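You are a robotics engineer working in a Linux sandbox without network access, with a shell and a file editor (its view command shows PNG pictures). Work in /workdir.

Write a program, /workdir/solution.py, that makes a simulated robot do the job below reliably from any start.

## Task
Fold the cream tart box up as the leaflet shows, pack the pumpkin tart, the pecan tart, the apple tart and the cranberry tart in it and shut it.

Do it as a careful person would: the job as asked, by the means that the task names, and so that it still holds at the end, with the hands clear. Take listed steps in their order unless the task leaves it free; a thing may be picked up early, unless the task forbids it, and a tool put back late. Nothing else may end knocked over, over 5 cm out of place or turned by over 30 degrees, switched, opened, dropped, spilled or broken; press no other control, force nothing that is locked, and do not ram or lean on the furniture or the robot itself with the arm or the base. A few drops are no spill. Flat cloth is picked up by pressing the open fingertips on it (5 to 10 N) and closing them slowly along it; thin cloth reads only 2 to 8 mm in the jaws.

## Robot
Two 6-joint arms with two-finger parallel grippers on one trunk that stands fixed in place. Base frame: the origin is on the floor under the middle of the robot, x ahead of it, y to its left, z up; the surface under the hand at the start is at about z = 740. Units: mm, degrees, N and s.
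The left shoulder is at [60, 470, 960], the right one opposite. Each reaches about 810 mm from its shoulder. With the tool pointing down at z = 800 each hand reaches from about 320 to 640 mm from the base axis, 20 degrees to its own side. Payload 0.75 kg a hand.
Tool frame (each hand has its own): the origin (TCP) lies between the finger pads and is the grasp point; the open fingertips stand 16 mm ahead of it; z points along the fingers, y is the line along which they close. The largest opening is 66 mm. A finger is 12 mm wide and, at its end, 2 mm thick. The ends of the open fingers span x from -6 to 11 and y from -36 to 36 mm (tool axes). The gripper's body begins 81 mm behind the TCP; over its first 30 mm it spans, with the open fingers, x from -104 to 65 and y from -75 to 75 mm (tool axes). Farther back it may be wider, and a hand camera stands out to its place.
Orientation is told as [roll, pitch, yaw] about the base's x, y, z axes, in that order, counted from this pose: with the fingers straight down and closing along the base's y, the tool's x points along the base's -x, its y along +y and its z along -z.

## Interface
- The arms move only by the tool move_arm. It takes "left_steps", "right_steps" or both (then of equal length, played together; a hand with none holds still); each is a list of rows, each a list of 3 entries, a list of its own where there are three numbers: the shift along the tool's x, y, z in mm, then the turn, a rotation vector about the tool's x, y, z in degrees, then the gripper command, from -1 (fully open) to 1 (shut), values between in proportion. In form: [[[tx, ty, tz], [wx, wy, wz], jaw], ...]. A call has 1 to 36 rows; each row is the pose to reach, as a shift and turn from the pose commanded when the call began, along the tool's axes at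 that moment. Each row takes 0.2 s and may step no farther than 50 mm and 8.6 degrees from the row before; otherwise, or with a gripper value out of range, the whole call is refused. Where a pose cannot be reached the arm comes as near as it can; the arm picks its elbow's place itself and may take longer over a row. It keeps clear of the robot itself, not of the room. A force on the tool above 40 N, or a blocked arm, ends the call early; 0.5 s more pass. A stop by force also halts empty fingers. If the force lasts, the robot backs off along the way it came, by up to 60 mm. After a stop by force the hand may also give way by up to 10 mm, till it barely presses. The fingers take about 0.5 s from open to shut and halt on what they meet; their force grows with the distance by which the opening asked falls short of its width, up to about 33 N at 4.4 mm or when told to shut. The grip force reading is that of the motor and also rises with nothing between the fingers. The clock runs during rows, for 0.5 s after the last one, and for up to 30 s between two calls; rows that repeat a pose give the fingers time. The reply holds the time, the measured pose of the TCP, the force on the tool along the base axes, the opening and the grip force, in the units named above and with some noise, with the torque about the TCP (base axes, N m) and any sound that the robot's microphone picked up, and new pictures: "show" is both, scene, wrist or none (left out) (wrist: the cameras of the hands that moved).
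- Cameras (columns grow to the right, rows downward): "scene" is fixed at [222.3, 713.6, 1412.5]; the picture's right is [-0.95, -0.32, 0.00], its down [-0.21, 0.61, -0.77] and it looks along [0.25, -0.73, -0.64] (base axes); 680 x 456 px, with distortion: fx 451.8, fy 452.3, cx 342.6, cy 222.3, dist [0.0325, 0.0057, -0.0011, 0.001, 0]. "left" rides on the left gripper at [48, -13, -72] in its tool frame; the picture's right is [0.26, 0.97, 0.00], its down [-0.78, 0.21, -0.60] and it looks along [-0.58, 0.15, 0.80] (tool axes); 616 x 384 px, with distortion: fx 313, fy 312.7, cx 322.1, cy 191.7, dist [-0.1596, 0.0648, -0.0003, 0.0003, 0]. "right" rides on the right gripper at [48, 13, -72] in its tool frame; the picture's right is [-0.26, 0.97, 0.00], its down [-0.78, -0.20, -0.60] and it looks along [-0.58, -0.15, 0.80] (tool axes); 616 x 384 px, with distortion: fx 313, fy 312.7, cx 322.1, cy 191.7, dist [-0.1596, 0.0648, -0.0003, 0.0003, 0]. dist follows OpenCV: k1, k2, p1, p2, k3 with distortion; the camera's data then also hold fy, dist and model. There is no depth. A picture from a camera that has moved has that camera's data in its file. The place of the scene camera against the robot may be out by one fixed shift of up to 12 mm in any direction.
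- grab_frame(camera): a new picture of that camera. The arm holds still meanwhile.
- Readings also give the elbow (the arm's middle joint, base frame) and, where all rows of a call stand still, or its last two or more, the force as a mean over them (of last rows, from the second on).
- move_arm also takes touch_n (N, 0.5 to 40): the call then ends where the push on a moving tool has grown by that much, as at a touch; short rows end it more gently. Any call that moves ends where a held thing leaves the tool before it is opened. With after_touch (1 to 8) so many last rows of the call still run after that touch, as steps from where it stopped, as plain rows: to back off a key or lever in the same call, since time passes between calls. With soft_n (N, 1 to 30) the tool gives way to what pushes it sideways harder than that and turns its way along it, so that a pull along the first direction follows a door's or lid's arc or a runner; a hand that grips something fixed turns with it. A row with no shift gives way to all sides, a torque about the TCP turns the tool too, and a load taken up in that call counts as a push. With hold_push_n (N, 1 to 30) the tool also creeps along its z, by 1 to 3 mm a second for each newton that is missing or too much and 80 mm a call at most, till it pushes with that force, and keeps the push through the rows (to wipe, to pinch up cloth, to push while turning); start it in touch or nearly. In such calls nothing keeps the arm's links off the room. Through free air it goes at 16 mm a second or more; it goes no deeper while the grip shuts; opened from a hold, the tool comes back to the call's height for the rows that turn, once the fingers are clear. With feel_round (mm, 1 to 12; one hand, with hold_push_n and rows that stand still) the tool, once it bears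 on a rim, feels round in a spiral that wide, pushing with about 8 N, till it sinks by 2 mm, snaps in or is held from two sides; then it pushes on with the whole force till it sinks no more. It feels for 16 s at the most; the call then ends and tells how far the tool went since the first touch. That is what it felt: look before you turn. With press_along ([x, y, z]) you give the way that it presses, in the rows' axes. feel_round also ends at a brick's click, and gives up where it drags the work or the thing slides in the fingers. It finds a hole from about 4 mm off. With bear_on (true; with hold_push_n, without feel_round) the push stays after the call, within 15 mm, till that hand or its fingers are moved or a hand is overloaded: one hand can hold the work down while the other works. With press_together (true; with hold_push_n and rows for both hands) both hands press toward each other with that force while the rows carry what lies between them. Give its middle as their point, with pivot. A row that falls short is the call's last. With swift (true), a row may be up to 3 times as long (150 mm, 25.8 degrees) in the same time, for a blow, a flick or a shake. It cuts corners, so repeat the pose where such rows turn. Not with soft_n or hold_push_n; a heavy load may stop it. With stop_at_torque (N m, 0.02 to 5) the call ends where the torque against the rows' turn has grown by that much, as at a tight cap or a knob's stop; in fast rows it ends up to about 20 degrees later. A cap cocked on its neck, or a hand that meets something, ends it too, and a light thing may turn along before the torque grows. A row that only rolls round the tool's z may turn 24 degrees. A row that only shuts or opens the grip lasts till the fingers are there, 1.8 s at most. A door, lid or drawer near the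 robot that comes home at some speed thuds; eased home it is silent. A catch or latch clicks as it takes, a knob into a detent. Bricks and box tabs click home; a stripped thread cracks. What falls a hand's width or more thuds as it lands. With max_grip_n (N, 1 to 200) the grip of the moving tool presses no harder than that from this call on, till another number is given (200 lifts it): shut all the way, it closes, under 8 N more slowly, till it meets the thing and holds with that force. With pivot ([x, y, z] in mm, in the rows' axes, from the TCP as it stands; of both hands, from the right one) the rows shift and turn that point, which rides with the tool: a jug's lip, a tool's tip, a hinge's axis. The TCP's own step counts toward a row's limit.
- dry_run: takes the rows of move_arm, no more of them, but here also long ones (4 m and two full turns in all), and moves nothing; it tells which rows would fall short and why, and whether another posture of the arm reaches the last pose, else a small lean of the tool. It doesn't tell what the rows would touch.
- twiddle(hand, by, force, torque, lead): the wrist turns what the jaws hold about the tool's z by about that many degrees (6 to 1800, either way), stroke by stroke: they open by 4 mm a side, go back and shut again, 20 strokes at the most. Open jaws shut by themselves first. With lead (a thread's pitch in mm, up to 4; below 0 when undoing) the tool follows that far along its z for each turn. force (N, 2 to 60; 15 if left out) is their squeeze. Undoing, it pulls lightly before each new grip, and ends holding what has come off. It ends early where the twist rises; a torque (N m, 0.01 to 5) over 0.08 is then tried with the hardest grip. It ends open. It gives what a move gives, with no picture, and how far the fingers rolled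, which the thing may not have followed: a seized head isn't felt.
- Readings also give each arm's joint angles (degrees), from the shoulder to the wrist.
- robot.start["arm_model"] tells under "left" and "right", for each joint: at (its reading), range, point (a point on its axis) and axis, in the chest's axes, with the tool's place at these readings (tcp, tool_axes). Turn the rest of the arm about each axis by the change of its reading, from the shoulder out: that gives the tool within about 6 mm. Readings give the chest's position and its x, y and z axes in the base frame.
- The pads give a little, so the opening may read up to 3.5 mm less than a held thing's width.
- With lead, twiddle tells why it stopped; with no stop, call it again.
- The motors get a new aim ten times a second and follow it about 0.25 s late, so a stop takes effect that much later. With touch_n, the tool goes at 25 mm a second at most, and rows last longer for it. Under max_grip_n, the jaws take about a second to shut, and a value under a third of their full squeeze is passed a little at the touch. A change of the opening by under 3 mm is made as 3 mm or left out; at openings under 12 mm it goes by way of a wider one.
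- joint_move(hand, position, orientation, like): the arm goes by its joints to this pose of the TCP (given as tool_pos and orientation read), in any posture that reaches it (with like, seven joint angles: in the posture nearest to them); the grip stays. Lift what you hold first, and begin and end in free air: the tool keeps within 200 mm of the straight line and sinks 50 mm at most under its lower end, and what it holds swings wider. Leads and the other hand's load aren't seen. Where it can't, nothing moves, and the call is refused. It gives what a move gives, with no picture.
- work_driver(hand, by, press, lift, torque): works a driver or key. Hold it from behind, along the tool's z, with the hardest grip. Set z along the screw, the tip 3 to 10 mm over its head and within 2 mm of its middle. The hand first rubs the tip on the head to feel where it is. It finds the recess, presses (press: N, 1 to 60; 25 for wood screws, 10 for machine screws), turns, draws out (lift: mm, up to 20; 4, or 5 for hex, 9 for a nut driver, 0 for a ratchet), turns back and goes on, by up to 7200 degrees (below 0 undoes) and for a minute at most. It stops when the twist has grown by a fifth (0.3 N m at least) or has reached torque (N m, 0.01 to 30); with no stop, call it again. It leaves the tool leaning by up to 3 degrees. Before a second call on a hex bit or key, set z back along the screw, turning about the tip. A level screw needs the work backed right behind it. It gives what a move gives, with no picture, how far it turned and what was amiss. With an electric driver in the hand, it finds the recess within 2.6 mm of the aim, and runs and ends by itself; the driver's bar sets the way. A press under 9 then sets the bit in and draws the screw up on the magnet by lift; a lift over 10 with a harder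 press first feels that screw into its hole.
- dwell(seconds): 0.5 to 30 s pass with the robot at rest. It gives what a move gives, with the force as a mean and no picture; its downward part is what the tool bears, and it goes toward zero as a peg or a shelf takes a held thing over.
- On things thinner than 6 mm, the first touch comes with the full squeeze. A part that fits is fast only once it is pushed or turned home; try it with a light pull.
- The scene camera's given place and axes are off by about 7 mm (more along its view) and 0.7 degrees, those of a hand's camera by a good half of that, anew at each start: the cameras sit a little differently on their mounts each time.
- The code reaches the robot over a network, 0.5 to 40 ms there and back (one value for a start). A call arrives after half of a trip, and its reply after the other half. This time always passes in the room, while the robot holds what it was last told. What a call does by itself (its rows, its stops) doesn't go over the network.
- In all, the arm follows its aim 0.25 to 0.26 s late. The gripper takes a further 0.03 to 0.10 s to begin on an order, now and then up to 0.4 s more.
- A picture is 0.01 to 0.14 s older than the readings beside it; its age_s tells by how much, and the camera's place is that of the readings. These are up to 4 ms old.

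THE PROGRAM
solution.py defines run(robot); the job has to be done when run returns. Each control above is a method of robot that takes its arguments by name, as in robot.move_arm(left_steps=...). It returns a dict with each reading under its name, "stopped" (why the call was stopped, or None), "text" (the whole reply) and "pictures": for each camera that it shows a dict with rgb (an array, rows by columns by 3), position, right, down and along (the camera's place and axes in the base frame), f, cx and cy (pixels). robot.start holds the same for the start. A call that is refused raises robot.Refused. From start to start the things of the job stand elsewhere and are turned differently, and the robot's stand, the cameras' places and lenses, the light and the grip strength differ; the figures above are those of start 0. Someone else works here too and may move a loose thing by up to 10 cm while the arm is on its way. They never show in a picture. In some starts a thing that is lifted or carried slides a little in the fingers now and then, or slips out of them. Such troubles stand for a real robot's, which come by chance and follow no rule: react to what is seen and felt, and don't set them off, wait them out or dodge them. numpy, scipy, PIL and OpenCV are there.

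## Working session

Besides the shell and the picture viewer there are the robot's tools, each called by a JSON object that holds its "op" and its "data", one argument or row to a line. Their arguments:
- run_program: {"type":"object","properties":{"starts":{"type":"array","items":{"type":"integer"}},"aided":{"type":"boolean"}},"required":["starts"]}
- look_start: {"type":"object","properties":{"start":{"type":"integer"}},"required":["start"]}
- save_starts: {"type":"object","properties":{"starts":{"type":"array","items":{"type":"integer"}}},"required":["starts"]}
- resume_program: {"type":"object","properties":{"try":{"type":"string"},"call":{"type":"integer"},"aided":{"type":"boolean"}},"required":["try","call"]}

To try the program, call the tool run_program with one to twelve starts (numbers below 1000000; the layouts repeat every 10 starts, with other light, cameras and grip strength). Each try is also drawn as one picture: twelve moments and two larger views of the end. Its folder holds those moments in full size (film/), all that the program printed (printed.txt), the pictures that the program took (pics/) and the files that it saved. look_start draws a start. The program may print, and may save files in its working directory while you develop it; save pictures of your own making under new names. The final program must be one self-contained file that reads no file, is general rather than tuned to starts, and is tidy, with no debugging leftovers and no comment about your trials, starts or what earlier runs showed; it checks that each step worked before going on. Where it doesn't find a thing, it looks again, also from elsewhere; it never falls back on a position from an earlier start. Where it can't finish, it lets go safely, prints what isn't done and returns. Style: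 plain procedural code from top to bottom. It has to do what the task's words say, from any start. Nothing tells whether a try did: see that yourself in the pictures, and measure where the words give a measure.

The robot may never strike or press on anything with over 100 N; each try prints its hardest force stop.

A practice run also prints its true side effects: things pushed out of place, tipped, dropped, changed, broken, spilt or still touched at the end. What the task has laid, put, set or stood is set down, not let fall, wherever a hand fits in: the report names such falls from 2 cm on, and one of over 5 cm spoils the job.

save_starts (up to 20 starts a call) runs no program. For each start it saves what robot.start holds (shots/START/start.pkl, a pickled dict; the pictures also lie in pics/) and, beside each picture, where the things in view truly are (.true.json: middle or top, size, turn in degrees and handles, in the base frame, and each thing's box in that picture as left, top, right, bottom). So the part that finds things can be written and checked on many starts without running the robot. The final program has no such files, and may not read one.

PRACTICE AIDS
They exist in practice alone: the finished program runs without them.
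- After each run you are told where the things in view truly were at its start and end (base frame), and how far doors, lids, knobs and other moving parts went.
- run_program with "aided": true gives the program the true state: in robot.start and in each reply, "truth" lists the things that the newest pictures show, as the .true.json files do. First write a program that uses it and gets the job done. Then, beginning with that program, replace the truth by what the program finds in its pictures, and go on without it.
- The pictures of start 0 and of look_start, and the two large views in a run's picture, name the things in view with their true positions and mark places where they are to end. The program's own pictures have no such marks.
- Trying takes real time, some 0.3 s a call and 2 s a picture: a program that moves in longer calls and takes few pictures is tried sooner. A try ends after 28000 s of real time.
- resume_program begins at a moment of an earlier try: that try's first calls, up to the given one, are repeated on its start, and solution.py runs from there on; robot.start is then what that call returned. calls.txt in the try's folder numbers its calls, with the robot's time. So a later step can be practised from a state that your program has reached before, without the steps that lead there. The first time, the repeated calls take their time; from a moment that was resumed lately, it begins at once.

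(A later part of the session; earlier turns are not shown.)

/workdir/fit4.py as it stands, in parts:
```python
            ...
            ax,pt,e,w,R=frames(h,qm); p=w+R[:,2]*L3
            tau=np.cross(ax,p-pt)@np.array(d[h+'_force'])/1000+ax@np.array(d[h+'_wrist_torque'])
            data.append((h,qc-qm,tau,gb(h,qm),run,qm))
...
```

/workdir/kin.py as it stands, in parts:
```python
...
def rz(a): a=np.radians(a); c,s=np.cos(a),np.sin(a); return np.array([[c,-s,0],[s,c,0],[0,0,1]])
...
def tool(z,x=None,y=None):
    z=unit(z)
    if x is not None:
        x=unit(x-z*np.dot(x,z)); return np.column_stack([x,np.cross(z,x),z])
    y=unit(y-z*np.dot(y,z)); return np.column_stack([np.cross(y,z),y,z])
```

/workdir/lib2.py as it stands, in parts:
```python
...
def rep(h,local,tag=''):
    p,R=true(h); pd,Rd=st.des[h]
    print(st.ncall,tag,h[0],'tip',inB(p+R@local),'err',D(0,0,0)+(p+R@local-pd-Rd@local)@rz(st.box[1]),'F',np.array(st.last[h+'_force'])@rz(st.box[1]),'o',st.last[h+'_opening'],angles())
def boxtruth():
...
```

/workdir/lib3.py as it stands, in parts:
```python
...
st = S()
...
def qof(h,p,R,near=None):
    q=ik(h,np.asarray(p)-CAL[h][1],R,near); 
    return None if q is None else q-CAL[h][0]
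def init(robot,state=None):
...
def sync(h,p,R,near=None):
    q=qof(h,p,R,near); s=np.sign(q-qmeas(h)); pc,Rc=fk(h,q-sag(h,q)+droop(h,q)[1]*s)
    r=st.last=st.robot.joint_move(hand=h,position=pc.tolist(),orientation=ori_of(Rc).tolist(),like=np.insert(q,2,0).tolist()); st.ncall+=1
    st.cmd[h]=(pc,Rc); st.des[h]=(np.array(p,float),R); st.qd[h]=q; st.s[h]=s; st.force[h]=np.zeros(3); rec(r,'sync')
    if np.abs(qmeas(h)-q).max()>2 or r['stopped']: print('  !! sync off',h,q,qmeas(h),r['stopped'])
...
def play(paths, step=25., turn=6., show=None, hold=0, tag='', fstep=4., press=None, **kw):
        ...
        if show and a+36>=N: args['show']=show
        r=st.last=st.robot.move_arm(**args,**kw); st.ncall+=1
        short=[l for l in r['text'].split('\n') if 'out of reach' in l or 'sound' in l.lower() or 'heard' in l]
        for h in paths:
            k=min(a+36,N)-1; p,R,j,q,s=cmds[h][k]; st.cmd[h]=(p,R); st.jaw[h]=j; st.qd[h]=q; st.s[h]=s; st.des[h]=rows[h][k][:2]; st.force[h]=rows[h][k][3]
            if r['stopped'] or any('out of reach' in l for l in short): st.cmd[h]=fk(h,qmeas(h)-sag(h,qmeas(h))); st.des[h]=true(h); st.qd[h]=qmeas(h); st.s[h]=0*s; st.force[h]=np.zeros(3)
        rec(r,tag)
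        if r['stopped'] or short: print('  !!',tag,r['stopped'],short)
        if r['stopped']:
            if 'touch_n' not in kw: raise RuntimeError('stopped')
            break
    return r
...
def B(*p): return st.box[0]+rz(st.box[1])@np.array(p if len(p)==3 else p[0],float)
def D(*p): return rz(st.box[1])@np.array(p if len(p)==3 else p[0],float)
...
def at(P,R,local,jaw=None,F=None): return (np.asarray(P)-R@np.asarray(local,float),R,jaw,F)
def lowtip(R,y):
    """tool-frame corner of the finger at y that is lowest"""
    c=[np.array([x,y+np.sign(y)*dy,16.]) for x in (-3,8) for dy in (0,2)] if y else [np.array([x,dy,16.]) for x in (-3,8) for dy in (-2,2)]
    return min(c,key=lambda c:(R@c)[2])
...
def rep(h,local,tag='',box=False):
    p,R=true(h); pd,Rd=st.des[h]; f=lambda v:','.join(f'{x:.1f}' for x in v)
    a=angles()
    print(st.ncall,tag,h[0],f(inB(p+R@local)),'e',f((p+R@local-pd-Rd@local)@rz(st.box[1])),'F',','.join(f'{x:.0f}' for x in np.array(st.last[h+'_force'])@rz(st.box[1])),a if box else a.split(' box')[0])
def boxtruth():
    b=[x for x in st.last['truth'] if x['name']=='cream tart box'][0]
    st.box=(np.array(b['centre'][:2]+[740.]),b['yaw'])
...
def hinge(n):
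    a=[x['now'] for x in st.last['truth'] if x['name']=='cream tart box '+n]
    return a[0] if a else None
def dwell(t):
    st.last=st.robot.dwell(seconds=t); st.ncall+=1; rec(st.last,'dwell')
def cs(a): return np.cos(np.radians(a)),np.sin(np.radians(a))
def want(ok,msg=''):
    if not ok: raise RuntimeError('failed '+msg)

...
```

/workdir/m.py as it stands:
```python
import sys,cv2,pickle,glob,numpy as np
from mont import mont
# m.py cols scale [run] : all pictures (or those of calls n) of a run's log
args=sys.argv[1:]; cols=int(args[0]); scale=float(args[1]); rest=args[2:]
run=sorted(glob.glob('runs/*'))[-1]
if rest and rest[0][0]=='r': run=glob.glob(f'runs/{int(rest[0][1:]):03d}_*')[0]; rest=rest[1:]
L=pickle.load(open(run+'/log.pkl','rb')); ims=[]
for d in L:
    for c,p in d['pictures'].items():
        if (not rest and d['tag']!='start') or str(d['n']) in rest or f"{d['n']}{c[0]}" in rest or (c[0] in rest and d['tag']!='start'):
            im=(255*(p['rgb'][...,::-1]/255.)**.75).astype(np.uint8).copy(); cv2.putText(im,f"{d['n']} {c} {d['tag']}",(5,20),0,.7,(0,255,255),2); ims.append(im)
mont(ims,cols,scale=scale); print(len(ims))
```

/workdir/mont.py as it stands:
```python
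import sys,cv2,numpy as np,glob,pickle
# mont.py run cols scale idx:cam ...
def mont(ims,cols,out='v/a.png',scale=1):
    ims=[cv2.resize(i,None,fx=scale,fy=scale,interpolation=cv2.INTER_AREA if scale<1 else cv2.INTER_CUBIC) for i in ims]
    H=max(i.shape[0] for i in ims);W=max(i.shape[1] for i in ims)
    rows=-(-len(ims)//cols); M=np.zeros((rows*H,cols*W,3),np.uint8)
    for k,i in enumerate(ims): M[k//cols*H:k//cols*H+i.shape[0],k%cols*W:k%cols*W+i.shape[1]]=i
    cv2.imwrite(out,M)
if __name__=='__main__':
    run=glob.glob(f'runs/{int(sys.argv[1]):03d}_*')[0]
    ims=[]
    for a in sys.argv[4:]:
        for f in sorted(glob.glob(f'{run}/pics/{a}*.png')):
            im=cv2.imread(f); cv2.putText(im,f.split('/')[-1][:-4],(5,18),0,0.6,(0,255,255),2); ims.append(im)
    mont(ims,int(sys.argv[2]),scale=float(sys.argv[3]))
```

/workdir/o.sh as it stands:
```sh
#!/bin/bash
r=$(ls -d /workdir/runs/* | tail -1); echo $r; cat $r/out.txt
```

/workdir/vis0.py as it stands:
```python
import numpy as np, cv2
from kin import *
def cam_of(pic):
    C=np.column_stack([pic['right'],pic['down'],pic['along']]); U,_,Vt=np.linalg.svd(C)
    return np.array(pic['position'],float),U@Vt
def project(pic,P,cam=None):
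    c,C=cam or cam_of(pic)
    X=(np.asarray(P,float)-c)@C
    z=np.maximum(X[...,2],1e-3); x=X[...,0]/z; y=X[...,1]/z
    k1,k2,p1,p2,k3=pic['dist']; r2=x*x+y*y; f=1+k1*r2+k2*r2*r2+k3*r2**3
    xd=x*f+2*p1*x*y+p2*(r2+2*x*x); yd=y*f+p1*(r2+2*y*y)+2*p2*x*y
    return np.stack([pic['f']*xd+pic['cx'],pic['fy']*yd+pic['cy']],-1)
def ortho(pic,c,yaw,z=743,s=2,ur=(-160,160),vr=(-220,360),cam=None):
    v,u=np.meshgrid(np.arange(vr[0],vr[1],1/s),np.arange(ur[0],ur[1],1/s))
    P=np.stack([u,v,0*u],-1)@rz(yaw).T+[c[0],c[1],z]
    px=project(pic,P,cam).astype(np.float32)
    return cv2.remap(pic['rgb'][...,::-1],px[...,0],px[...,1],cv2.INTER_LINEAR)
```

View /workdir/v/a.png

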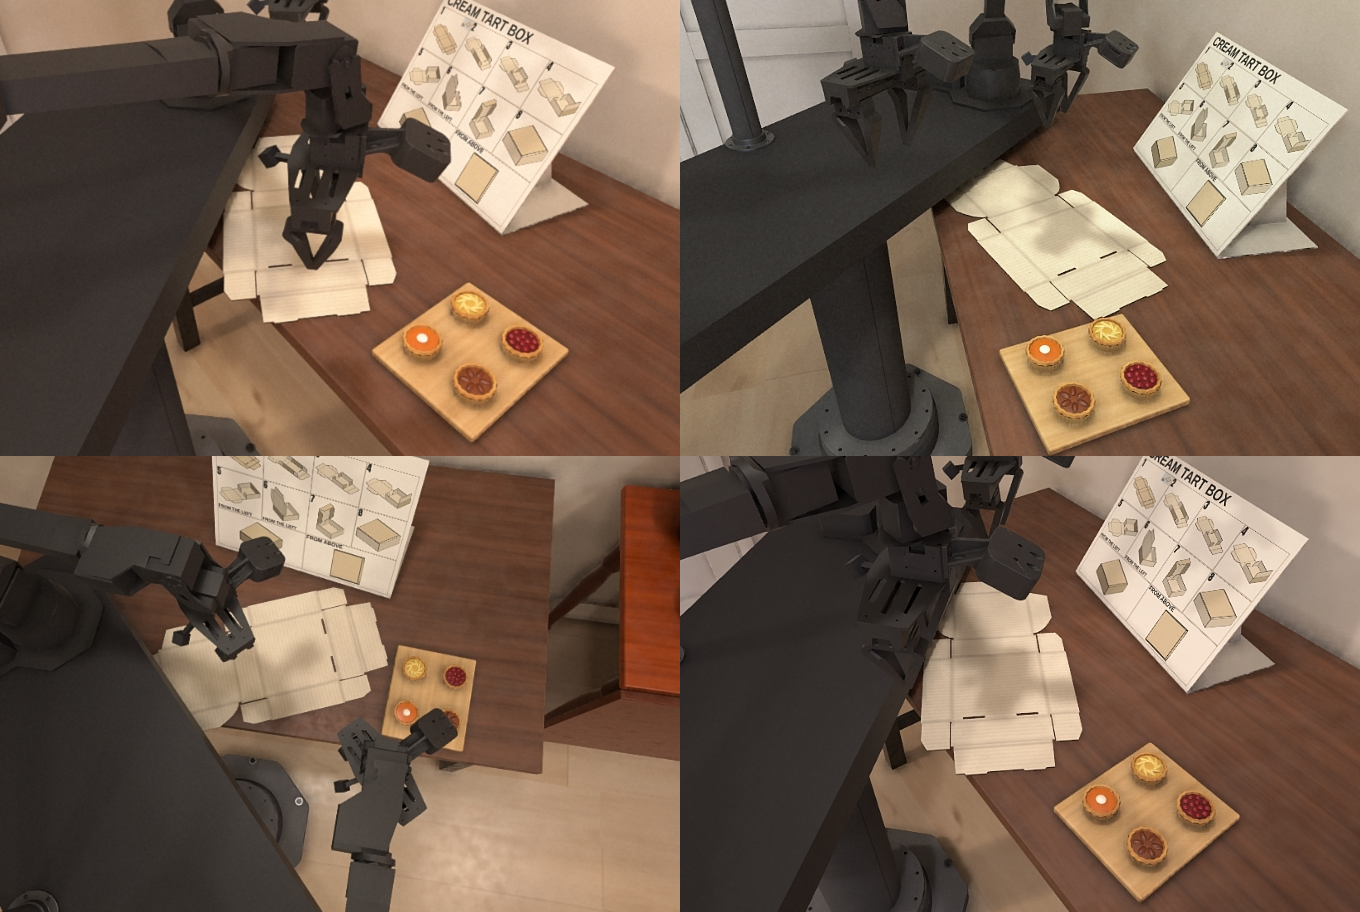

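```bash
cd /workdir; cat > solution.py <<'E'
import sys; sys.path.insert(0,'/workdir')
from lib3 import *
@guard
def run(robot):
    init(robot,('026_start0',21)); st.box=(np.array([400,17,740.]),9)
    h='left'; V=55; th=32
    R=tool(D(cs(th)[1],0,-cs(th)[0]),y=D(1,0,0)); c=np.array([2.5,-33,16.]); print(qof(h,*at(B(-140,V,0),R,c)[:2]))
    sync(h,*at(B(-142,V,70),R,c)[:2])
    Rr=tool(D(0,.55,-.8),x=D(0,-1,0)); hr=lowtip(Rr,0)
    sync('right',*at(B(-20,-50,80),Rr,hr)[:2])
    play({'right':[at(B(-20,-40,15),Rr,hr,1)]},hold=2)
    play({'right':[at(B(-20,-40,3),Rr,hr,1),at(B(-20,-40,3),Rr,hr,1,[0,0,-14])]},step=4,hold=1); rep('right',hr,'hold',True); boxtruth()
    play({h:[at(B(-140,V,5),R,c),at(B(-138,V,-12),R,c),at(B(-124,V,-12),R,c)]},step=8,hold=1,show='both'); rep(h,c,'under',True)
    P=lambda r,a:B(-81.5-r*cs(a)[0]-1.5*cs(a)[1],V,1.5+r*cs(a)[1]-1.5*cs(a)[0])
    play({h:[at(B(-123,V,2),R,c)]},step=5); rep(h,c,'up'); want(hinge('left side')>2)
    for top in (15,30,45,60,90,105,120,135):
        path=[at(P(38,a),R,c) for a in range(0,top+1,15)]
        play({h:path[1:]},step=8,hold=2,show='both' if top==90 else None); rep(h,c,f'over {top}',top>80)
        play({h:path[::-1][:-1]+[at(P(44,-8),R,c)]},step=8,hold=1); rep(h,c,f'back')
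        if top in (90,120): dwell(10); rep(h,c,'dwell',True)
E
```

```text
(no output)
```

{"op": "resume_program", "data": {
  "try": "026_start0",
  "call": 21,
  "aided": true
}}

```text
start 0: the program ran to its end; ended at 44 s after 6 calls; force stops 0; side effects: tart box is still touched; picture: runs/027_start0/film.png
truly, at the start (base frame, mm): cream tart box middle [425.0, 19.0, 741.0], turned 13.0 degrees; pumpkin tart middle [360.0, -273.0, 762.0], turned -77.0 degrees; cream tart box inside top [424.0, 21.0, 743.0], turned 13.0 degrees; pecan tart middle [379.0, -356.0, 762.0], turned -37.0 degrees; apple tart middle [454.0, -252.0, 762.0], turned 3.0 degrees; cranberry tart middle [472.0, -335.0, 762.0], turned 43.0 degrees; cream tart box left side middle [321.0, -5.0, 741.0], turned to 0.0 degrees (shut 90.0, open 0.0); cream tart box left front ear middle [345.0, -110.0, 741.0], turned to -0.0 degrees (shut 90.0, open 0.0); cream tart box left back ear middle [296.0, 99.0, 741.0], turned to 0.0 degrees (shut 90.0, open 0.0); cream tart box front wall middle [449.0, -85.0, 741.0], turned to -0.0 degrees (shut 90.0, open 0.0); cream tart box back wall middle [400.0, 124.0, 741.0], turned to -0.0 degrees (shut 90.0, open 0.0); cream tart box wall top middle [456.0, -113.0, 741.0], turned to -0.0 degrees (shut 90.0, open 0.0); cream tart box inner wall middle [463.0, -141.0, 741.0], turned to -0.0 degrees (shut 90.0, open 0.0); cream tart box left lid wing middle [282.0, 204.0, 741.0], turned to 0.0 degrees (shut 90.0, open 0.0); serving board middle [416.0, -304.0, 746.0], turned -77.0 degrees; cream tart box right side middle [529.0, 44.0, 741.0], turned to -0.0 degrees (shut 90.0, open 0.0)
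truly, at the end (base frame, mm): cream tart box middle [400.0, 17.0, 741.0], turned 9.0 degrees; pumpkin tart middle [360.0, -273.0, 762.0], turned -77.0 degrees; cream tart box inside top [400.0, 19.0, 743.0], turned 9.0 degrees; pecan tart middle [379.0, -356.0, 762.0], turned -37.0 degrees; apple tart middle [454.0, -252.0, 762.0], turned 3.0 degrees; cranberry tart middle [472.0, -335.0, 762.0], turned 43.0 degrees; cream tart box front wall middle [417.0, -89.0, 742.0], turned to 0.0 degrees (shut 90.0, open 0.0); cream tart box left side middle [294.0, 0.0, 742.0], turned to 0.0 degrees (shut 90.0, open 0.0); cream tart box left back ear middle [277.0, 105.0, 742.0], turned to 0.0 degrees (shut 90.0, open 0.0); cream tart box wall top middle [422.0, -117.0, 742.0], turned to 0.0 degrees (shut 90.0, open 0.0); cream tart box left front ear middle [312.0, -106.0, 742.0], turned to 0.0 degrees (shut 90.0, open 0.0); cream tart box inner wall middle [427.0, -145.0, 742.0], turned to -0.0 degrees (shut 90.0, open 0.0); cream tart box right side middle [506.0, 35.0, 742.0], turned to 0.0 degrees (shut 90.0, open 0.0); cream tart box right front ear middle [523.0, -71.0, 742.0], turned to 0.0 degrees (shut 90.0, open 0.0); cream tart box back wall middle [383.0, 123.0, 741.0], turned to 0.0 degrees (shut 90.0, open 0.0); cream tart box left lid wing middle [270.0, 211.0, 742.0], turned to 0.0 degrees (shut 90.0, open 0.0)
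truly, parts that move: cream tart box left side turns from 90 (shut) to 0 (open) degrees: 0 at the start, 0 to 0 on the way, 0 at the end; cream tart box left front ear turns from 90 (shut) to 0 (open) degrees: -0 at the start, -0 to -0 on the way, 0 at the end; cream tart box left back ear turns from 90 (shut) to 0 (open) degrees: 0 at the start, 0 to 0 on the way, 0 at the end; cream tart box front wall turns from 90 (shut) to 0 (open) degrees: -0 at the start, -0 to -0 on the way, 0 at the end; cream tart box back wall turns from 90 (shut) to 0 (open) degrees: -0 at the start, -0 to -0 on the way, 0 at the end; cream tart box wall top turns from 90 (shut) to 0 (open) degrees: -0 at the start, -0 to -0 on the way, 0 at the end; cream tart box inner wall turns from 90 (shut) to 0 (open) degrees: -0 at the start, -0 to -0 on the way, -0 at the end; cream tart box left lid wing turns from 90 (shut) to 0 (open) degrees: 0 at the start, 0 to 0 on the way, 0 at the end
```

```bash
cd /workdir; ./o.sh | cut -c1-130; python3 m.py 2 .9
```

```text
/workdir/runs/027_start0
[ 75.   39.4  95.2 -42.9  52.4  17.9]
25 hold r -20.7,-40.2,3.2 e -0.7,-0.2,0.2 F -2,-0,8  box [400.0, 17.0, 741.0] y9 t0
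  !!  None ["left hand out of reach, approached as far as the arm can: row 6 (row 6: the arm would meet the robot's body; short by
26 under l -142.0,53.9,39.3 e -0.0,0.0,0.0 F -1,5,12  box [400.0, 17.0, 741.0] y9 t0
  !!  None ["left hand out of reach, approached as far as the arm can: row 1 (row 1: the arm would meet the robot's body; short by
27 up l -142.2,53.5,39.3 e -0.0,-0.0,0.0 F -1,5,13 
Traceback (most recent call last):
  File "/workdir/lib3.py", line 126, in run
    try: f(robot)
         ~^^^^^^^
  File "solution.py", line 15, in run
    play({h:[at(B(-123,V,2),R,c)]},step=5); rep(h,c,'up'); want(hinge('left side')>2)
                                                           ~~~~^^^^^^^^^^^^^^^^^^^^^^
  File "/workdir/lib3.py", line 138, in want
    if not ok: raise RuntimeError('failed '+msg)
               ^^^^^^^^^^^^^^^^^^^^^^^^^^^^^^^^^
RuntimeError: failed 
2
```

```bash
cd /workdir; sed -i "s/        if r\['stopped'\]:$/        if r['stopped'] or any('out of reach' in l for l in short):/" lib3.py; cat > solution.py <<'E'
import sys; sys.path.insert(0,'/workdir')
from lib3 import *
@guard
def run(robot):
    init(robot)
    Rl=tool(D(0,-.62,-.78),x=D(0,1,0)); hl=lowtip(Rl,0)
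    sync('left',*at(B(40,-30,80),Rl,hl)[:2])
    play({'left':[at(B(40,-45,15),Rl,hl,1)]},hold=2)
    play({'left':[at(B(40,-45,3),Rl,hl,1),at(B(40,-45,3),Rl,hl,1,[0,0,-18])]},step=4,hold=1); rep('left',hl,'hold',True)
    h='right'; V=-50; first=True
    for th,N,rows,top in ((15,5,4,20),(15,8,4,20),(25,6,4,20),(15,6,8,20),(15,7,5,40)):
        print(th,N,rows,top)
        R=tool(D(cs(th)[1],0,-cs(th)[0]),y=D(-1,0,0)); c=np.array([2.5,33,16.])
        P=lambda r,a,Fr=0,Fz=0:at(B(-81.5-r*cs(a)[0],V,r*cs(a)[1]+1),R,c,-1,D(Fr*cs(a)[0],0,-Fz-Fr*cs(a)[1]))
        if first: sync(h,*at(B(-140,V,50),R,c)[:2]); first=False
        play({h:[P(62,25),P(57,8),P(56,0),P(56,0,0,5)]},step=8,hold=1); rep(h,c,'down')
        play({h:[P(51,0,3,5),P(50.7,0,N+3,5)]},step=2,fstep=2,hold=1); rep(h,c,'push')
        play({h:[P(50.7,0,N,0)]+[P(50.7,top*k/rows,N) for k in range(1,rows+1)]},step=30,fstep=10); rep(h,c,'lift')
        a=hinge('left side')
        if a>12:
            play({h:[P(50.7,top+10,N),P(50.7,top+20,N)]},step=30,fstep=10); rep(h,c,'lift more')
            play({h:[P(64,top+20)]},step=30,fstep=10,hold=2); rep(h,c,'off',True)
            if hinge('left side')>5: break
        else: play({h:[P(62,25)]},fstep=10)
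E
```

```text
(no output)
```

{"op": "run_program", "data": {
  "starts": [0],
  "aided": true
}}

```text
start 0: the program ran to its end; ended at 42 s after 24 calls; force stops 0; side effects: tart box is still touched; picture: runs/028_start0/film.png
truly, at the start (base frame, mm): cream tart box middle [425.0, 19.0, 741.0], turned 13.0 degrees; pumpkin tart middle [360.0, -273.0, 762.0], turned -77.0 degrees; cream tart box inside top [424.0, 21.0, 743.0], turned 13.0 degrees; pecan tart middle [379.0, -356.0, 762.0], turned -37.0 degrees; apple tart middle [454.0, -252.0, 762.0], turned 3.0 degrees; cranberry tart middle [472.0, -335.0, 762.0], turned 43.0 degrees; cream tart box left side middle [321.0, -5.0, 741.0], turned to 0.0 degrees (shut 90.0, open 0.0); cream tart box left front ear middle [345.0, -110.0, 741.0], turned to -0.0 degrees (shut 90.0, open 0.0); cream tart box left back ear middle [296.0, 99.0, 741.0], turned to 0.0 degrees (shut 90.0, open 0.0); cream tart box front wall middle [449.0, -85.0, 741.0], turned to -0.0 degrees (shut 90.0, open 0.0); cream tart box back wall middle [400.0, 124.0, 741.0], turned to -0.0 degrees (shut 90.0, open 0.0); cream tart box wall top middle [456.0, -113.0, 741.0], turned to -0.0 degrees (shut 90.0, open 0.0); cream tart box inner wall middle [463.0, -141.0, 741.0], turned to -0.0 degrees (shut 90.0, open 0.0); cream tart box left lid wing middle [282.0, 204.0, 741.0], turned to 0.0 degrees (shut 90.0, open 0.0); serving board middle [416.0, -304.0, 746.0], turned -77.0 degrees; cream tart box right side middle [529.0, 44.0, 741.0], turned to -0.0 degrees (shut 90.0, open 0.0)
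truly, at the end (base frame, mm): cream tart box middle [430.0, 24.0, 741.0], turned 13.0 degrees; pumpkin tart middle [360.0, -273.0, 762.0], turned -77.0 degrees; cream tart box inside top [430.0, 26.0, 743.0], turned 13.0 degrees; pecan tart middle [379.0, -356.0, 762.0], turned -37.0 degrees; apple tart middle [454.0, -252.0, 762.0], turned 3.0 degrees; cranberry tart middle [472.0, -335.0, 762.0], turned 43.0 degrees; cream tart box left side middle [326.0, -1.0, 742.0], turned to 0.7 degrees (shut 90.0, open 0.0); cream tart box left front ear middle [350.0, -105.0, 742.0], turned to 0.0 degrees (shut 90.0, open 0.0); cream tart box front wall middle [454.0, -81.0, 742.0], turned to 0.0 degrees (shut 90.0, open 0.0); cream tart box right side middle [534.0, 48.0, 742.0], turned to 0.0 degrees (shut 90.0, open 0.0); cream tart box right front ear middle [559.0, -56.0, 742.0], turned to 0.0 degrees (shut 90.0, open 0.0); cream tart box wall top middle [461.0, -109.0, 742.0], turned to -0.0 degrees (shut 90.0, open 0.0); cream tart box inner wall middle [468.0, -136.0, 742.0], turned to -0.0 degrees (shut 90.0, open 0.0); cream tart box back wall middle [406.0, 128.0, 741.0], turned to 0.0 degrees (shut 90.0, open 0.0); cream tart box right back ear middle [510.0, 152.0, 742.0], turned to 0.0 degrees (shut 90.0, open 0.0); cream tart box left back ear middle [301.0, 103.0, 742.0], turned to 0.0 degrees (shut 90.0, open 0.0)
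truly, parts that move: cream tart box left side turns from 90 (shut) to 0 (open) degrees: 0 at the start, 0 to 1.9 on the way, 0.7 at the end; cream tart box left front ear turns from 90 (shut) to 0 (open) degrees: -0 at the start, -0 to -0 on the way, 0 at the end; cream tart box left back ear turns from 90 (shut) to 0 (open) degrees: 0 at the start, 0 to 0 on the way, 0 at the end; cream tart box front wall turns from 90 (shut) to 0 (open) degrees: -0 at the start, -0 to -0 on the way, 0 at the end; cream tart box back wall turns from 90 (shut) to 0 (open) degrees: -0 at the start, -0 to -0 on the way, 0 at the end; cream tart box wall top turns from 90 (shut) to 0 (open) degrees: -0 at the start, -0 to -0 on the way, -0 at the end; cream tart box inner wall turns from 90 (shut) to 0 (open) degrees: -0 at the start, -0 to -0 on the way, -0 at the end; cream tart box left lid wing turns from 90 (shut) to 0 (open) degrees: 0 at the start, 0 to 0 on the way, 0 at the end
```

```bash
cd /workdir; ./o.sh | cut -c1-130
```

```text
/workdir/runs/028_start0
3 hold l 40.6,-44.1,2.6 e 0.6,0.9,-0.4 F 3,-5,9  box [425.0, 20.0, 741.0] y13 t0
15 5 4 20
5 down r -138.0,-49.9,0.1 e -0.5,0.1,-0.9 F -0,1,7 
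6 push r -131.3,-51.0,-0.0 e 0.9,-1.0,-1.0 F -8,-2,2 
7 lift r -121.1,-55.5,18.6 e 8.0,-5.5,0.3 F 1,0,-2 LS=0.5
15 8 4 20
9 down r -139.8,-51.9,0.0 e -2.3,-1.9,-1.0 F -4,-3,9 LS=0.5
10 push r -127.5,-52.1,2.1 e 4.7,-2.1,1.1 F -8,-2,-1 LS=1.9
11 lift r -117.7,-57.8,18.7 e 11.4,-7.8,0.4 F 1,0,-3 LS=0.5
25 6 4 20
13 down r -139.7,-50.8,-0.1 e -2.2,-0.8,-1.1 F -3,-2,9 LS=0.5
14 push r -126.8,-54.4,1.1 e 5.4,-4.4,0.1 F -6,-2,1 LS=0.6
15 lift r -121.2,-55.9,18.7 e 7.9,-5.9,0.3 F 1,0,-4 LS=1.3
15 6 8 20
17 down r -138.5,-51.4,-0.2 e -1.0,-1.4,-1.2 F -1,-2,4 LS=1.3
18 push r -125.9,-56.8,0.5 e 6.3,-6.8,-0.5 F -7,-1,0 LS=1.3
19 lift r -120.6,-55.8,19.5 e 8.5,-5.8,1.1 F 1,-0,-3 LS=1.0
15 7 5 40
21 down r -140.3,-48.6,0.1 e -2.8,1.4,-0.9 F -1,1,4 LS=1.0
22 push r -125.4,-55.5,1.3 e 6.8,-5.5,0.3 F -7,-4,0 LS=1.3
23 lift r -112.7,-56.9,32.0 e 7.7,-6.9,-1.6 F 0,0,-3 LS=0.7
```

```bash
cd /workdir; cat > solution.py <<'E'
import sys; sys.path.insert(0,'/workdir')
from lib3 import *
@guard
def run(robot):
    init(robot)
    sync('left',*at(B(0,200,150),tool(D(0,-.3,-.9),x=D(0,1,0)),[0,0,16])[:2])
    h='right'; V=-50; first=True
    for tilt,N,turn in ((2.7,6,3),(2.7,9,8),(3.5,6,8)):
        boxtruth(); print(tilt,N,turn)
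        Rt=lambda th:tool(D(cs(th)[1],0,-cs(th)[0]),y=D(-1,0,0))
        W=lambda th,w,z=3,j=None:at(B(-71,V,z),Rt(th),[2.5,-w/2,16],j)
        def say(t): rep(h,np.array([2.5,st.last[h+'_opening']/2,16]),t,True); print('     ',np.round(np.array(st.last[h+'_wrist_torque'])@rz(st.box[1]),2).tolist(),st.last[h+'_opening'],st.last[h+'_finger_force'])
        sync(h,*W(tilt,66,40)[:2])
        play({h:[W(tilt,66,12,-1),W(tilt,66,3)]},step=8); play({h:[W(tilt,66)]},hold=8,press=15); say('press')
        play({h:[W(tilt,61,3,1)]},hold=7,press=15,max_grip_n=N); say('grip')
        for a in (8,16,32,48):
            play({h:[W(tilt-a,60)]},turn=turn,press=15); say(f'turn {a}')
            if hinge('left side')<a/3: break
        play({h:[(None,None,-1)]},hold=3); say('open')
        play({h:[W(0,66,50)]}); say('away')
        if hinge('left side')>5: break
E
```

```text
(no output)
```

{"op": "run_program", "data": {
  "starts": [0],
  "aided": true
}}

```text
start 0: the program ran to its end; ended at 14 s after 8 calls; force stops 0; side effects: tart box is still touched; tart box left side is still touched; picture: runs/029_start0/film.png
truly, at the start (base frame, mm): cream tart box middle [425.0, 19.0, 741.0], turned 13.0 degrees; pumpkin tart middle [360.0, -273.0, 762.0], turned -77.0 degrees; cream tart box inside top [424.0, 21.0, 743.0], turned 13.0 degrees; pecan tart middle [379.0, -356.0, 762.0], turned -37.0 degrees; apple tart middle [454.0, -252.0, 762.0], turned 3.0 degrees; cranberry tart middle [472.0, -335.0, 762.0], turned 43.0 degrees; cream tart box left side middle [321.0, -5.0, 741.0], turned to 0.0 degrees (shut 90.0, open 0.0); cream tart box left front ear middle [345.0, -110.0, 741.0], turned to -0.0 degrees (shut 90.0, open 0.0); cream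 tart box left back ear middle [296.0, 99.0, 741.0], turned to 0.0 degrees (shut 90.0, open 0.0); cream tart box front wall middle [449.0, -85.0, 741.0], turned to -0.0 degrees (shut 90.0, open 0.0); cream tart box back wall middle [400.0, 124.0, 741.0], turned to -0.0 degrees (shut 90.0, open 0.0); cream tart box wall top middle [456.0, -113.0, 741.0], turned to -0.0 degrees (shut 90.0, open 0.0); cream tart box inner wall middle [463.0, -141.0, 741.0], turned to -0.0 degrees (shut 90.0, open 0.0); cream tart box left lid wing middle [282.0, 204.0, 741.0], turned to 0.0 degrees (shut 90.0, open 0.0); serving board middle [416.0, -304.0, 746.0], turned -77.0 degrees; cream tart box right side middle [529.0, 44.0, 741.0], turned to -0.0 degrees (shut 90.0, open 0.0)
truly, at the end (base frame, mm): cream tart box middle [431.0, 24.0, 741.0], turned 13.0 degrees; pumpkin tart middle [360.0, -273.0, 762.0], turned -77.0 degrees; cream tart box inside top [430.0, 25.0, 743.0], turned 13.0 degrees; pecan tart middle [379.0, -356.0, 762.0], turned -37.0 degrees; cream tart box left side middle [330.0, 1.0, 755.0], turned to 32.4 degrees (shut 90.0, open 0.0); cream tart box left front ear middle [353.0, -104.0, 755.0], turned to -0.0 degrees (shut 90.0, open 0.0); cream tart box front wall middle [454.0, -81.0, 742.0], turned to 0.0 degrees (shut 90.0, open 0.0); cream tart box wall top middle [460.0, -109.0, 742.0], turned to -0.0 degrees (shut 90.0, open 0.0); cream tart box inner wall middle [466.0, -137.0, 742.0], turned to -0.0 degrees (shut 90.0, open 0.0); cream tart box left back ear middle [307.0, 106.0, 755.0], turned to 0.0 degrees (shut 90.0, open 0.0); cream tart box lid middle [385.0, 228.0, 742.0], turned to -0.0 degrees (shut 90.0, open 0.0); cream tart box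 back wall middle [407.0, 128.0, 742.0], turned to 0.0 degrees (shut 90.0, open 0.0); cream tart box left lid wing middle [290.0, 210.0, 742.0], turned to 0.0 degrees (shut 90.0, open 0.0); cream tart box right lid wing middle [479.0, 252.0, 742.0], turned to 0.0 degrees (shut 90.0, open 0.0); cream tart box lid flap middle [364.0, 323.0, 742.0], turned to 0.0 degrees (shut 90.0, open 0.0); cream tart box right side middle [535.0, 47.0, 742.0], turned to 0.0 degrees (shut 90.0, open 0.0)
truly, parts that move: cream tart box left side turns from 90 (shut) to 0 (open) degrees: 0 at the start, 0 to 32.4 on the way, 32.4 at the end; cream tart box left front ear turns from 90 (shut) to 0 (open) degrees: -0 at the start, -0 to -0 on the way, -0 at the end; cream tart box left back ear turns from 90 (shut) to 0 (open) degrees: 0 at the start, 0 to 0 on the way, 0 at the end; cream tart box front wall turns from 90 (shut) to 0 (open) degrees: -0 at the start, -0 to -0 on the way, 0 at the end; cream tart box back wall turns from 90 (shut) to 0 (open) degrees: -0 at the start, -0 to -0 on the way, 0 at the end; cream tart box wall top turns from 90 (shut) to 0 (open) degrees: -0 at the start, -0 to -0 on the way, -0 at the end; cream tart box inner wall turns from 90 (shut) to 0 (open) degrees: -0 at the start, -0 to -0 on the way, -0 at the end; cream tart box left lid wing turns from 90 (shut) to 0 (open) degrees: 0 at the start, 0 to 0 on the way, 0 at the end
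```

```bash
cd /workdir; ./o.sh | cut -c1-130
```

```text
/workdir/runs/029_start0
2.7 6 3
4 press r -138.2,-50.1,-0.8 e -1.3,-0.1,-0.7 F -7,-7,16  box [425.0, 20.0, 742.0] y13 t0
      [-0.02, 0.52, 0.15] 66.0 0.3
5 grip r -129.2,-47.5,-0.4 e 0.5,2.5,-0.6 F -5,-3,7  box [427.0, 22.0, 742.0] y13 t0
      [-0.08, -0.13, -0.07] 56.4 3.1
6 turn 8 r -125.0,-44.9,6.7 e 2.7,5.1,-1.5 F -8,-6,17 LS=7.3 box [430.0, 24.0, 741.0] y13 t0
      [-0.16, -0.61, -0.1] 53.8 6.4
7 turn 16 r -123.8,-44.3,14.7 e 2.4,5.7,-1.3 F -6,-6,16 LS=16.0 box [430.0, 24.0, 741.0] y13 t0
      [-0.16, -0.65, -0.1] 53.6 5.3
8 turn 32 r -118.1,-44.8,27.9 e 1.2,5.2,-2.2 F -6,-5,16 LS=32.4 box [431.0, 24.0, 741.0] y13 t0
      [-0.15, -0.52, 0.0] 50.7 6.0
Traceback (most recent call last):
  File "/workdir/lib3.py", line 126, in run
    try: f(robot)
         ~^^^^^^^
  File "solution.py", line 17, in run
    play({h:[W(tilt-a,60)]},turn=turn,press=15); say(f'turn {a}')
    ~~~~^^^^^^^^^^^^^^^^^^^^^^^^^^^^^^^^^^^^^^^
  File "/workdir/lib3.py", line 70, in play
    if q is None or (q<LO).any() or (q>HI).any(): raise RuntimeError(f'unreachable {tag} {h} {p} {reach(h,p,R)} {q}')
                                                  ^^^^^^^^^^^^^^^^^^^^^^^^^^^^^^^^^^^^^^^^^^^^^^^^^^^^^^^^^^^^^^^^^^^
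RuntimeError: unreachable  right [350.  -47.1 772.3] 595.3501845065991 [ 48.   73.2  26.1  18.4 109.3 -57.6]
```

```bash
cd /workdir; cat > solution.py <<'E'
import sys; sys.path.insert(0,'/workdir')
from lib3 import *
@guard
def run(robot):
    init(robot,('029_start0',8)); h='right'; V=-45; c=np.array([2.5,33,16.])
    play({h:[(None,None,-1)]},hold=3,max_grip_n=200); rep(h,c,'open')
    p,R=st.des[h]; play({h:[(p+D(-4,0,15),R),(p+D(-10,0,60),R)]}); rep(h,c,'away',True); boxtruth()
    th=30; R=tool(D(cs(th)[1],0,-cs(th)[0]),y=D(-1,0,0))
    sync(h,*at(B(-145,V,60),R,c)[:2])
    Rl=tool(D(0,-.62,-.78),x=D(0,1,0)); hl=lowtip(Rl,0)
    play({'left':[at(B(20,30,80),Rl,hl,1),at(B(20,30,15),Rl,hl,1)]},hold=2)
    play({'left':[at(B(20,30,3),Rl,hl,1),at(B(20,30,3),Rl,hl,1,[0,0,-18])]},step=4,hold=1); rep('left',hl,'hold',True); boxtruth()
    want(hinge('left side')>5)
    play({h:[at(B(-143,V,12),R,c),at(B(-140,V,2),R,c),at(B(-126,V,2),R,c)]},step=6,hold=1); rep(h,c,'under',True)
    P=lambda r,a:B(-81.5-r*cs(a)[0]-1.5*cs(a)[1],V,1.5+r*cs(a)[1]-1.5*cs(a)[0])
    for top in (30,45,60,90,105,120,135):
        path=[at(P(38,a),R,c) for a in range(0,top+1,15)]
        play({h:path[1:]},step=8,hold=2,show='both' if top==90 else None); rep(h,c,f'over {top}',top>80)
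        play({h:path[::-1][:-1]+[at(P(44,3),R,c)]},step=8,hold=1); rep(h,c,f'back')
        if top in (90,120): dwell(10); rep(h,c,'dwell',True)
E
```

```text
(no output)
```

{"op": "resume_program", "data": {
  "try": "029_start0",
  "call": 8,
  "aided": true
}}

```text
start 0: the program ran to its end; ended at 94 s after 22 calls; force stops 0; side effects: tart box is still touched; picture: runs/030_start0/film.png
truly, at the start (base frame, mm): cream tart box middle [425.0, 19.0, 741.0], turned 13.0 degrees; pumpkin tart middle [360.0, -273.0, 762.0], turned -77.0 degrees; cream tart box inside top [424.0, 21.0, 743.0], turned 13.0 degrees; pecan tart middle [379.0, -356.0, 762.0], turned -37.0 degrees; apple tart middle [454.0, -252.0, 762.0], turned 3.0 degrees; cranberry tart middle [472.0, -335.0, 762.0], turned 43.0 degrees; cream tart box left side middle [321.0, -5.0, 741.0], turned to 0.0 degrees (shut 90.0, open 0.0); cream tart box left front ear middle [345.0, -110.0, 741.0], turned to -0.0 degrees (shut 90.0, open 0.0); cream tart box left back ear middle [296.0, 99.0, 741.0], turned to 0.0 degrees (shut 90.0, open 0.0); cream tart box front wall middle [449.0, -85.0, 741.0], turned to -0.0 degrees (shut 90.0, open 0.0); cream tart box back wall middle [400.0, 124.0, 741.0], turned to -0.0 degrees (shut 90.0, open 0.0); cream tart box wall top middle [456.0, -113.0, 741.0], turned to -0.0 degrees (shut 90.0, open 0.0); cream tart box inner wall middle [463.0, -141.0, 741.0], turned to -0.0 degrees (shut 90.0, open 0.0); cream tart box left lid wing middle [282.0, 204.0, 741.0], turned to 0.0 degrees (shut 90.0, open 0.0); serving board middle [416.0, -304.0, 746.0], turned -77.0 degrees; cream tart box right side middle [529.0, 44.0, 741.0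], turned to -0.0 degrees (shut 90.0, open 0.0)
truly, at the end (base frame, mm): cream tart box middle [439.0, 28.0, 741.0], turned 15.0 degrees; pumpkin tart middle [360.0, -273.0, 762.0], turned -77.0 degrees; cream tart box inside top [438.0, 30.0, 743.0], turned 15.0 degrees; pecan tart middle [379.0, -356.0, 762.0], turned -37.0 degrees; apple tart middle [454.0, -252.0, 762.0], turned 3.0 degrees; cranberry tart middle [472.0, -335.0, 762.0], turned 43.0 degrees; cream tart box left side middle [346.0, 4.0, 763.0], turned to 56.0 degrees (shut 90.0, open 0.0); cream tart box left front ear middle [373.0, -100.0, 763.0], turned to -0.0 degrees (shut 90.0, open 0.0); cream tart box back wall middle [412.0, 132.0, 741.0], turned to 0.0 degrees (shut 90.0, open 0.0); cream tart box right side middle [542.0, 55.0, 742.0], turned to 0.0 degrees (shut 90.0, open 0.0); cream tart box right back ear middle [515.0, 159.0, 742.0], turned to 0.0 degrees (shut 90.0, open 0.0); cream tart box front wall middle [466.0, -75.0, 742.0], turned to 0.0 degrees (shut 90.0, open 0.0); cream tart box left back ear middle [319.0, 108.0, 763.0], turned to 0.0 degrees (shut 90.0, open 0.0); cream tart box wall top middle [473.0, -103.0, 742.0], turned to -0.0 degrees (shut 90.0, open 0.0); cream tart box right front ear middle [569.0, -49.0, 742.0], turned to 0.0 degrees (shut 90.0, open 0.0); cream tart box inner wall middle [480.0, -131.0, 742.0], turned to -0.0 degrees (shut 90.0, open 0.0)
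truly, parts that move: cream tart box left side turns from 90 (shut) to 0 (open) degrees: 0 at the start, 0 to 110.4 on the way, 56 at the end; cream tart box left front ear turns from 90 (shut) to 0 (open) degrees: -0 at the start, -0 to -0 on the way, -0 at the end; cream tart box left back ear turns from 90 (shut) to 0 (open) degrees: 0 at the start, 0 to 0 on the way, 0 at the end; cream tart box front wall turns from 90 (shut) to 0 (open) degrees: -0 at the start, -0 to -0 on the way, 0 at the end; cream tart box back wall turns from 90 (shut) to 0 (open) degrees: -0 at the start, -0 to -0 on the way, 0 at the end; cream tart box wall top turns from 90 (shut) to 0 (open) degrees: -0 at the start, -0 to -0 on the way, -0 at the end; cream tart box inner wall turns from 90 (shut) to 0 (open) degrees: -0 at the start, -0 to -0 on the way, -0 at the end; cream tart box left lid wing turns from 90 (shut) to 0 (open) degrees: 0 at the start, 0 to 0 on the way, 0 at the end
```

```bash
cd /workdir; ./o.sh | cut -c1-130
```

```text
/workdir/runs/030_start0
9 open r -127.2,-43.2,34.6 e -1.3,6.8,0.8 F -3,-1,21 LS=9.9
10 away r -136.9,-49.3,78.6 e -0.9,0.7,-15.2 F 7,5,-2 LS=9.9 box [432.0, 24.0, 742.0] y13 t0
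13 hold l 18.4,29.9,1.9 e -1.6,-0.1,-1.1 F 0,-1,12 LS=9.9 box [432.0, 24.0, 741.0] y13 t0
14 under r -127.4,-44.1,0.8 e -1.4,0.9,-1.2 F -4,-3,1 LS=9.8 box [432.0, 24.0, 741.0] y13 t0
15 over 30 r -123.0,-43.0,13.6 e -7.8,2.0,-5.6 F -3,-0,-5 LS=26.4
16 back r -127.1,-45.0,1.6 e -1.6,0.0,-0.7 F 0,0,2 LS=12.3
17 over 45 r -117.8,-44.5,20.5 e -8.3,0.5,-6.8 F -3,-2,-5 LS=35.0
18 back r -126.0,-45.7,1.6 e -0.5,-0.7,-0.7 F 1,1,2 LS=14.6
19 over 60 r -110.3,-44.2,26.7 e -8.5,0.8,-7.0 F -3,-1,-5 LS=45.7
20 back r -125.4,-45.2,3.1 e 0.1,-0.2,0.8 F 1,1,2 LS=20.7
21 over 90 r -91.5,-42.8,34.9 e -8.5,2.2,-4.6 F -7,-5,-1 LS=62.6 box [438.0, 28.0, 741.0] y14 t0
22 back r -125.3,-44.6,2.4 e 0.3,0.4,0.1 F 0,0,2 LS=30.2
23 dwell r -127.4,-44.5,0.7 e -1.9,0.5,-1.6 F -1,-2,4 LS=30.2 box [438.0, 28.0, 741.0] y14 t0
24 over 105 r -83.6,-38.2,35.4 e -10.5,6.8,-3.2 F -9,-4,2 LS=74.8 box [438.0, 28.0, 741.0] y14 t0
25 back r -126.1,-45.4,1.3 e -0.6,-0.4,-1.0 F -0,1,1 LS=36.5
26 over 120 r -72.7,-36.7,35.5 e -8.9,8.3,0.3 F -8,-5,4 LS=92.0 box [439.0, 28.0, 741.0] y14 t0
27 back r -124.8,-44.5,2.9 e 0.8,0.5,0.6 F 0,1,2 LS=45.9
28 dwell r -126.1,-45.9,0.3 e -0.6,-0.9,-2.0 F 0,1,1 LS=45.9 box [438.0, 28.0, 741.0] y15 t0
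29 over 135 r -63.5,-35.8,28.4 e -7.8,9.2,-1.0 F -8,-4,2 LS=110.4 box [439.0, 28.0, 741.0] y15 t0
30 back r -125.3,-45.9,1.9 e 0.2,-0.9,-0.4 F 1,1,2 LS=56.0
```

```bash
cd /workdir; cat > solution.py <<'E'
import sys; sys.path.insert(0,'/workdir')
from lib3 import *
@guard
def run(robot):
    init(robot,('030_start0',30)); h='right'; V=-35; c=np.array([2.5,34,16.]); boxtruth()
    R=st.des[h][1]
    P=lambda r,a,F=0:at(B(-81.5-r*cs(a)[0]-1.5*cs(a)[1],V,1.5+r*cs(a)[1]-1.5*cs(a)[0]),R,c,None,D(F*cs(a)[1],0,F*cs(a)[0]))
    for top,wait in ((110,15),(135,0),(135,0),(150,0),(165,0),(180,0)):
        path=[P(36,a,min(7,max(0,a-50)/8)) for a in list(range(45,top,15))+[top]]
        play({h:path},step=8,hold=2,show='both' if top==165 else None); rep(h,c,f'over {top}',True)
        if wait: dwell(wait); rep(h,c,'held')
        play({h:path[::-1]+[P(40,30)]},step=8,hold=1); rep(h,c,f'back')
    dwell(30); rep(h,c,'later',True)
E
```

```text
(no output)
```

{"op": "resume_program", "data": {
  "try": "030_start0",
  "call": 30,
  "aided": true
}}

```text
start 0: the program ran to its end; ended at 189 s after 14 calls; force stops 0; side effects: tart box is still touched; picture: runs/031_start0/film.png
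truly, at the start (base frame, mm): cream tart box middle [425.0, 19.0, 741.0], turned 13.0 degrees; pumpkin tart middle [360.0, -273.0, 762.0], turned -77.0 degrees; cream tart box inside top [424.0, 21.0, 743.0], turned 13.0 degrees; pecan tart middle [379.0, -356.0, 762.0], turned -37.0 degrees; apple tart middle [454.0, -252.0, 762.0], turned 3.0 degrees; cranberry tart middle [472.0, -335.0, 762.0], turned 43.0 degrees; cream tart box left side middle [321.0, -5.0, 741.0], turned to 0.0 degrees (shut 90.0, open 0.0); cream tart box left front ear middle [345.0, -110.0, 741.0], turned to -0.0 degrees (shut 90.0, open 0.0); cream tart box left back ear middle [296.0, 99.0, 741.0], turned to 0.0 degrees (shut 90.0, open 0.0); cream tart box front wall middle [449.0, -85.0, 741.0], turned to -0.0 degrees (shut 90.0, open 0.0); cream tart box back wall middle [400.0, 124.0, 741.0], turned to -0.0 degrees (shut 90.0, open 0.0); cream tart box wall top middle [456.0, -113.0, 741.0], turned to -0.0 degrees (shut 90.0, open 0.0); cream tart box inner wall middle [463.0, -141.0, 741.0], turned to -0.0 degrees (shut 90.0, open 0.0); cream tart box left lid wing middle [282.0, 204.0, 741.0], turned to 0.0 degrees (shut 90.0, open 0.0); serving board middle [416.0, -304.0, 746.0], turned -77.0 degrees; cream tart box right side middle [529.0, 44.0, 741.0], turned to -0.0 degrees (shut 90.0, open 0.0)
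truly, at the end (base frame, mm): cream tart box middle [442.0, 31.0, 741.0], turned 15.0 degrees; pumpkin tart middle [360.0, -273.0, 762.0], turned -77.0 degrees; cream tart box inside top [441.0, 33.0, 743.0], turned 15.0 degrees; pecan tart middle [379.0, -356.0, 762.0], turned -37.0 degrees; apple tart middle [454.0, -252.0, 762.0], turned 3.0 degrees; cranberry tart middle [472.0, -335.0, 762.0], turned 43.0 degrees; cream tart box left side middle [364.0, 9.0, 767.0], turned to 90.6 degrees (shut 90.0, open 0.0); cream tart box left front ear middle [373.0, -93.0, 767.0], turned to -38.6 degrees (shut 90.0, open 0.0); cream tart box back wall middle [413.0, 134.0, 742.0], turned to 0.0 degrees (shut 90.0, open 0.0); cream tart box right side middle [545.0, 60.0, 742.0], turned to 0.0 degrees (shut 90.0, open 0.0); cream tart box right back ear middle [516.0, 162.0, 742.0], turned to 0.0 degrees (shut 90.0, open 0.0); cream tart box front wall middle [470.0, -72.0, 742.0], turned to 0.2 degrees (shut 90.0, open 0.0); cream tart box left back ear middle [320.0, 101.0, 767.0], turned to -38.6 degrees (shut 90.0, open 0.0); cream tart box wall top middle [478.0, -100.0, 742.0], turned to -0.0 degrees (shut 90.0, open 0.0); cream tart box right front ear middle [574.0, -44.0, 742.0], turned to 0.1 degrees (shut 90.0, open 0.0); cream tart box inner wall middle [486.0, -128.0, 742.0], turned to -0.0 degrees (shut 90.0, open 0.0)
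truly, parts that move: cream tart box left side turns from 90 (shut) to 0 (open) degrees: 0 at the start, 0 to 161.2 on the way, 90.6 at the end; cream tart box left front ear turns from 90 (shut) to 0 (open) degrees: -0 at the start, -78.6 to -0 on the way, -38.6 at the end; cream tart box left back ear turns from 90 (shut) to 0 (open) degrees: 0 at the start, -78.6 to 0 on the way, -38.6 at the end; cream tart box front wall turns from 90 (shut) to 0 (open) degrees: -0 at the start, -0 to 0.2 on the way, 0.2 at the end; cream tart box back wall turns from 90 (shut) to 0 (open) degrees: -0 at the start, -0 to 0.1 on the way, 0 at the end; cream tart box wall top turns from 90 (shut) to 0 (open) degrees: -0 at the start, -0 to -0 on the way, -0 at the end; cream tart box inner wall turns from 90 (shut) to 0 (open) degrees: -0 at the start, -0 to -0 on the way, -0 at the end; cream tart box left lid wing turns from 90 (shut) to 0 (open) degrees: 0 at the start, 0 to 0 on the way, 0 at the end
```

```bash
cd /workdir; ./o.sh | cut -c1-130
```

```text
/workdir/runs/031_start0
31 over 110 r -70.7,-35.1,34.7 e -0.1,-0.1,-1.1 F -7,-3,2 LS=111.3 box [439.0, 28.0, 741.0] y15 t0
32 held r -68.2,-35.3,34.9 e 2.4,-0.3,-0.9 F -6,-1,0 LS=114.1
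33 back r -117.7,-35.4,19.8 e -0.8,-0.4,-0.4 F 2,2,-3 LS=67.0
34 over 135 r -57.8,-33.9,28.0 e -0.7,1.1,-0.0 F -6,-2,4 LS=133.8 box [439.0, 28.0, 741.0] y15 t0
35 back r -116.6,-35.3,20.4 e 0.3,-0.3,0.2 F 4,4,-2 LS=72.8
36 over 135 r -55.7,-37.3,29.4 e 1.4,-2.3,1.4 F -6,-2,4 LBE=-0.8 LFE=-0.8 LS=134.7 box [439.0, 28.0, 741.0] y15 t0
37 back r -115.4,-34.4,21.2 e 1.4,0.6,1.0 F 4,3,-3 LBE=-1.1 LFE=-1.1 LS=75.7
38 over 150 r -51.0,-38.5,24.8 e 0.0,-3.5,4.1 F -10,-7,12 LBE=-18.0 LFE=-18.0 LS=143.3 box [439.0, 29.0, 741.0] y15 t0
39 back r -117.1,-34.8,20.8 e -0.2,0.2,0.6 F 4,4,-3 LBE=-6.0 LFE=-6.0 LS=80.3
40 over 165 r -44.5,-39.6,21.0 e 2.6,-4.6,8.7 F -11,-9,18 LBE=-40.5 LFE=-40.6 LS=150.8 box [442.0, 31.0, 741.0] y15 t0
41 back r -116.5,-34.5,21.3 e 0.4,0.5,1.1 F 3,4,-2 LBE=-25.0 LFE=-25.0 LS=85.3
42 over 180 r -42.1,-40.3,14.2 e 3.4,-5.3,11.2 F -15,-13,22 LBE=-78.6 LFE=-78.6 LS=161.2 box [442.0, 31.0, 741.0] y15 t0
43 back r -116.6,-35.5,20.2 e 0.3,-0.5,0.0 F 3,4,-2 LBE=-38.6 LFE=-38.6 LS=90.6
44 later r -116.8,-34.1,24.3 e 0.1,0.9,4.1 F 1,2,-0 LBE=-38.6 LFE=-38.6 LS=90.6 box [442.0, 31.0, 741.0] y15 t0
```

```bash
cd /workdir; cat > solution.py <<'E'
import sys; sys.path.insert(0,'/workdir')
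from lib3 import *
@guard
def run(robot):
    init(robot,('030_start0',30)); h='right'; V=-35; c=np.array([2.5,34,16.]); boxtruth()
    R=st.des[h][1]
    P=lambda r,a,F=0:at(B(-81.5-r*cs(a)[0]-1.5*cs(a)[1],V,1.5+r*cs(a)[1]-1.5*cs(a)[0]),R,c,None,D(F*cs(a)[1],0,F*cs(a)[0]))
    for top,wait in ((128,5),(128,10),(128,15),(128,30),(128,30),(128,30)):
        path=[P(36,a,min(6,max(0,a-50)/8)) for a in list(range(45,top,15))+[top]]
        t=time.time(); play({h:path},step=8,hold=2); a=hinge('left side'); dwell(wait); rep(h,c,f'held {wait} from {a}')
        play({h:path[::-1]+[P(40,30)]},step=8,hold=1); rep(h,c,f'back {time.time()-t:.0f}')
    dwell(30); rep(h,c,'later',True); dwell(30); rep(h,c,'later',True)
E
```

```text
(no output)
```

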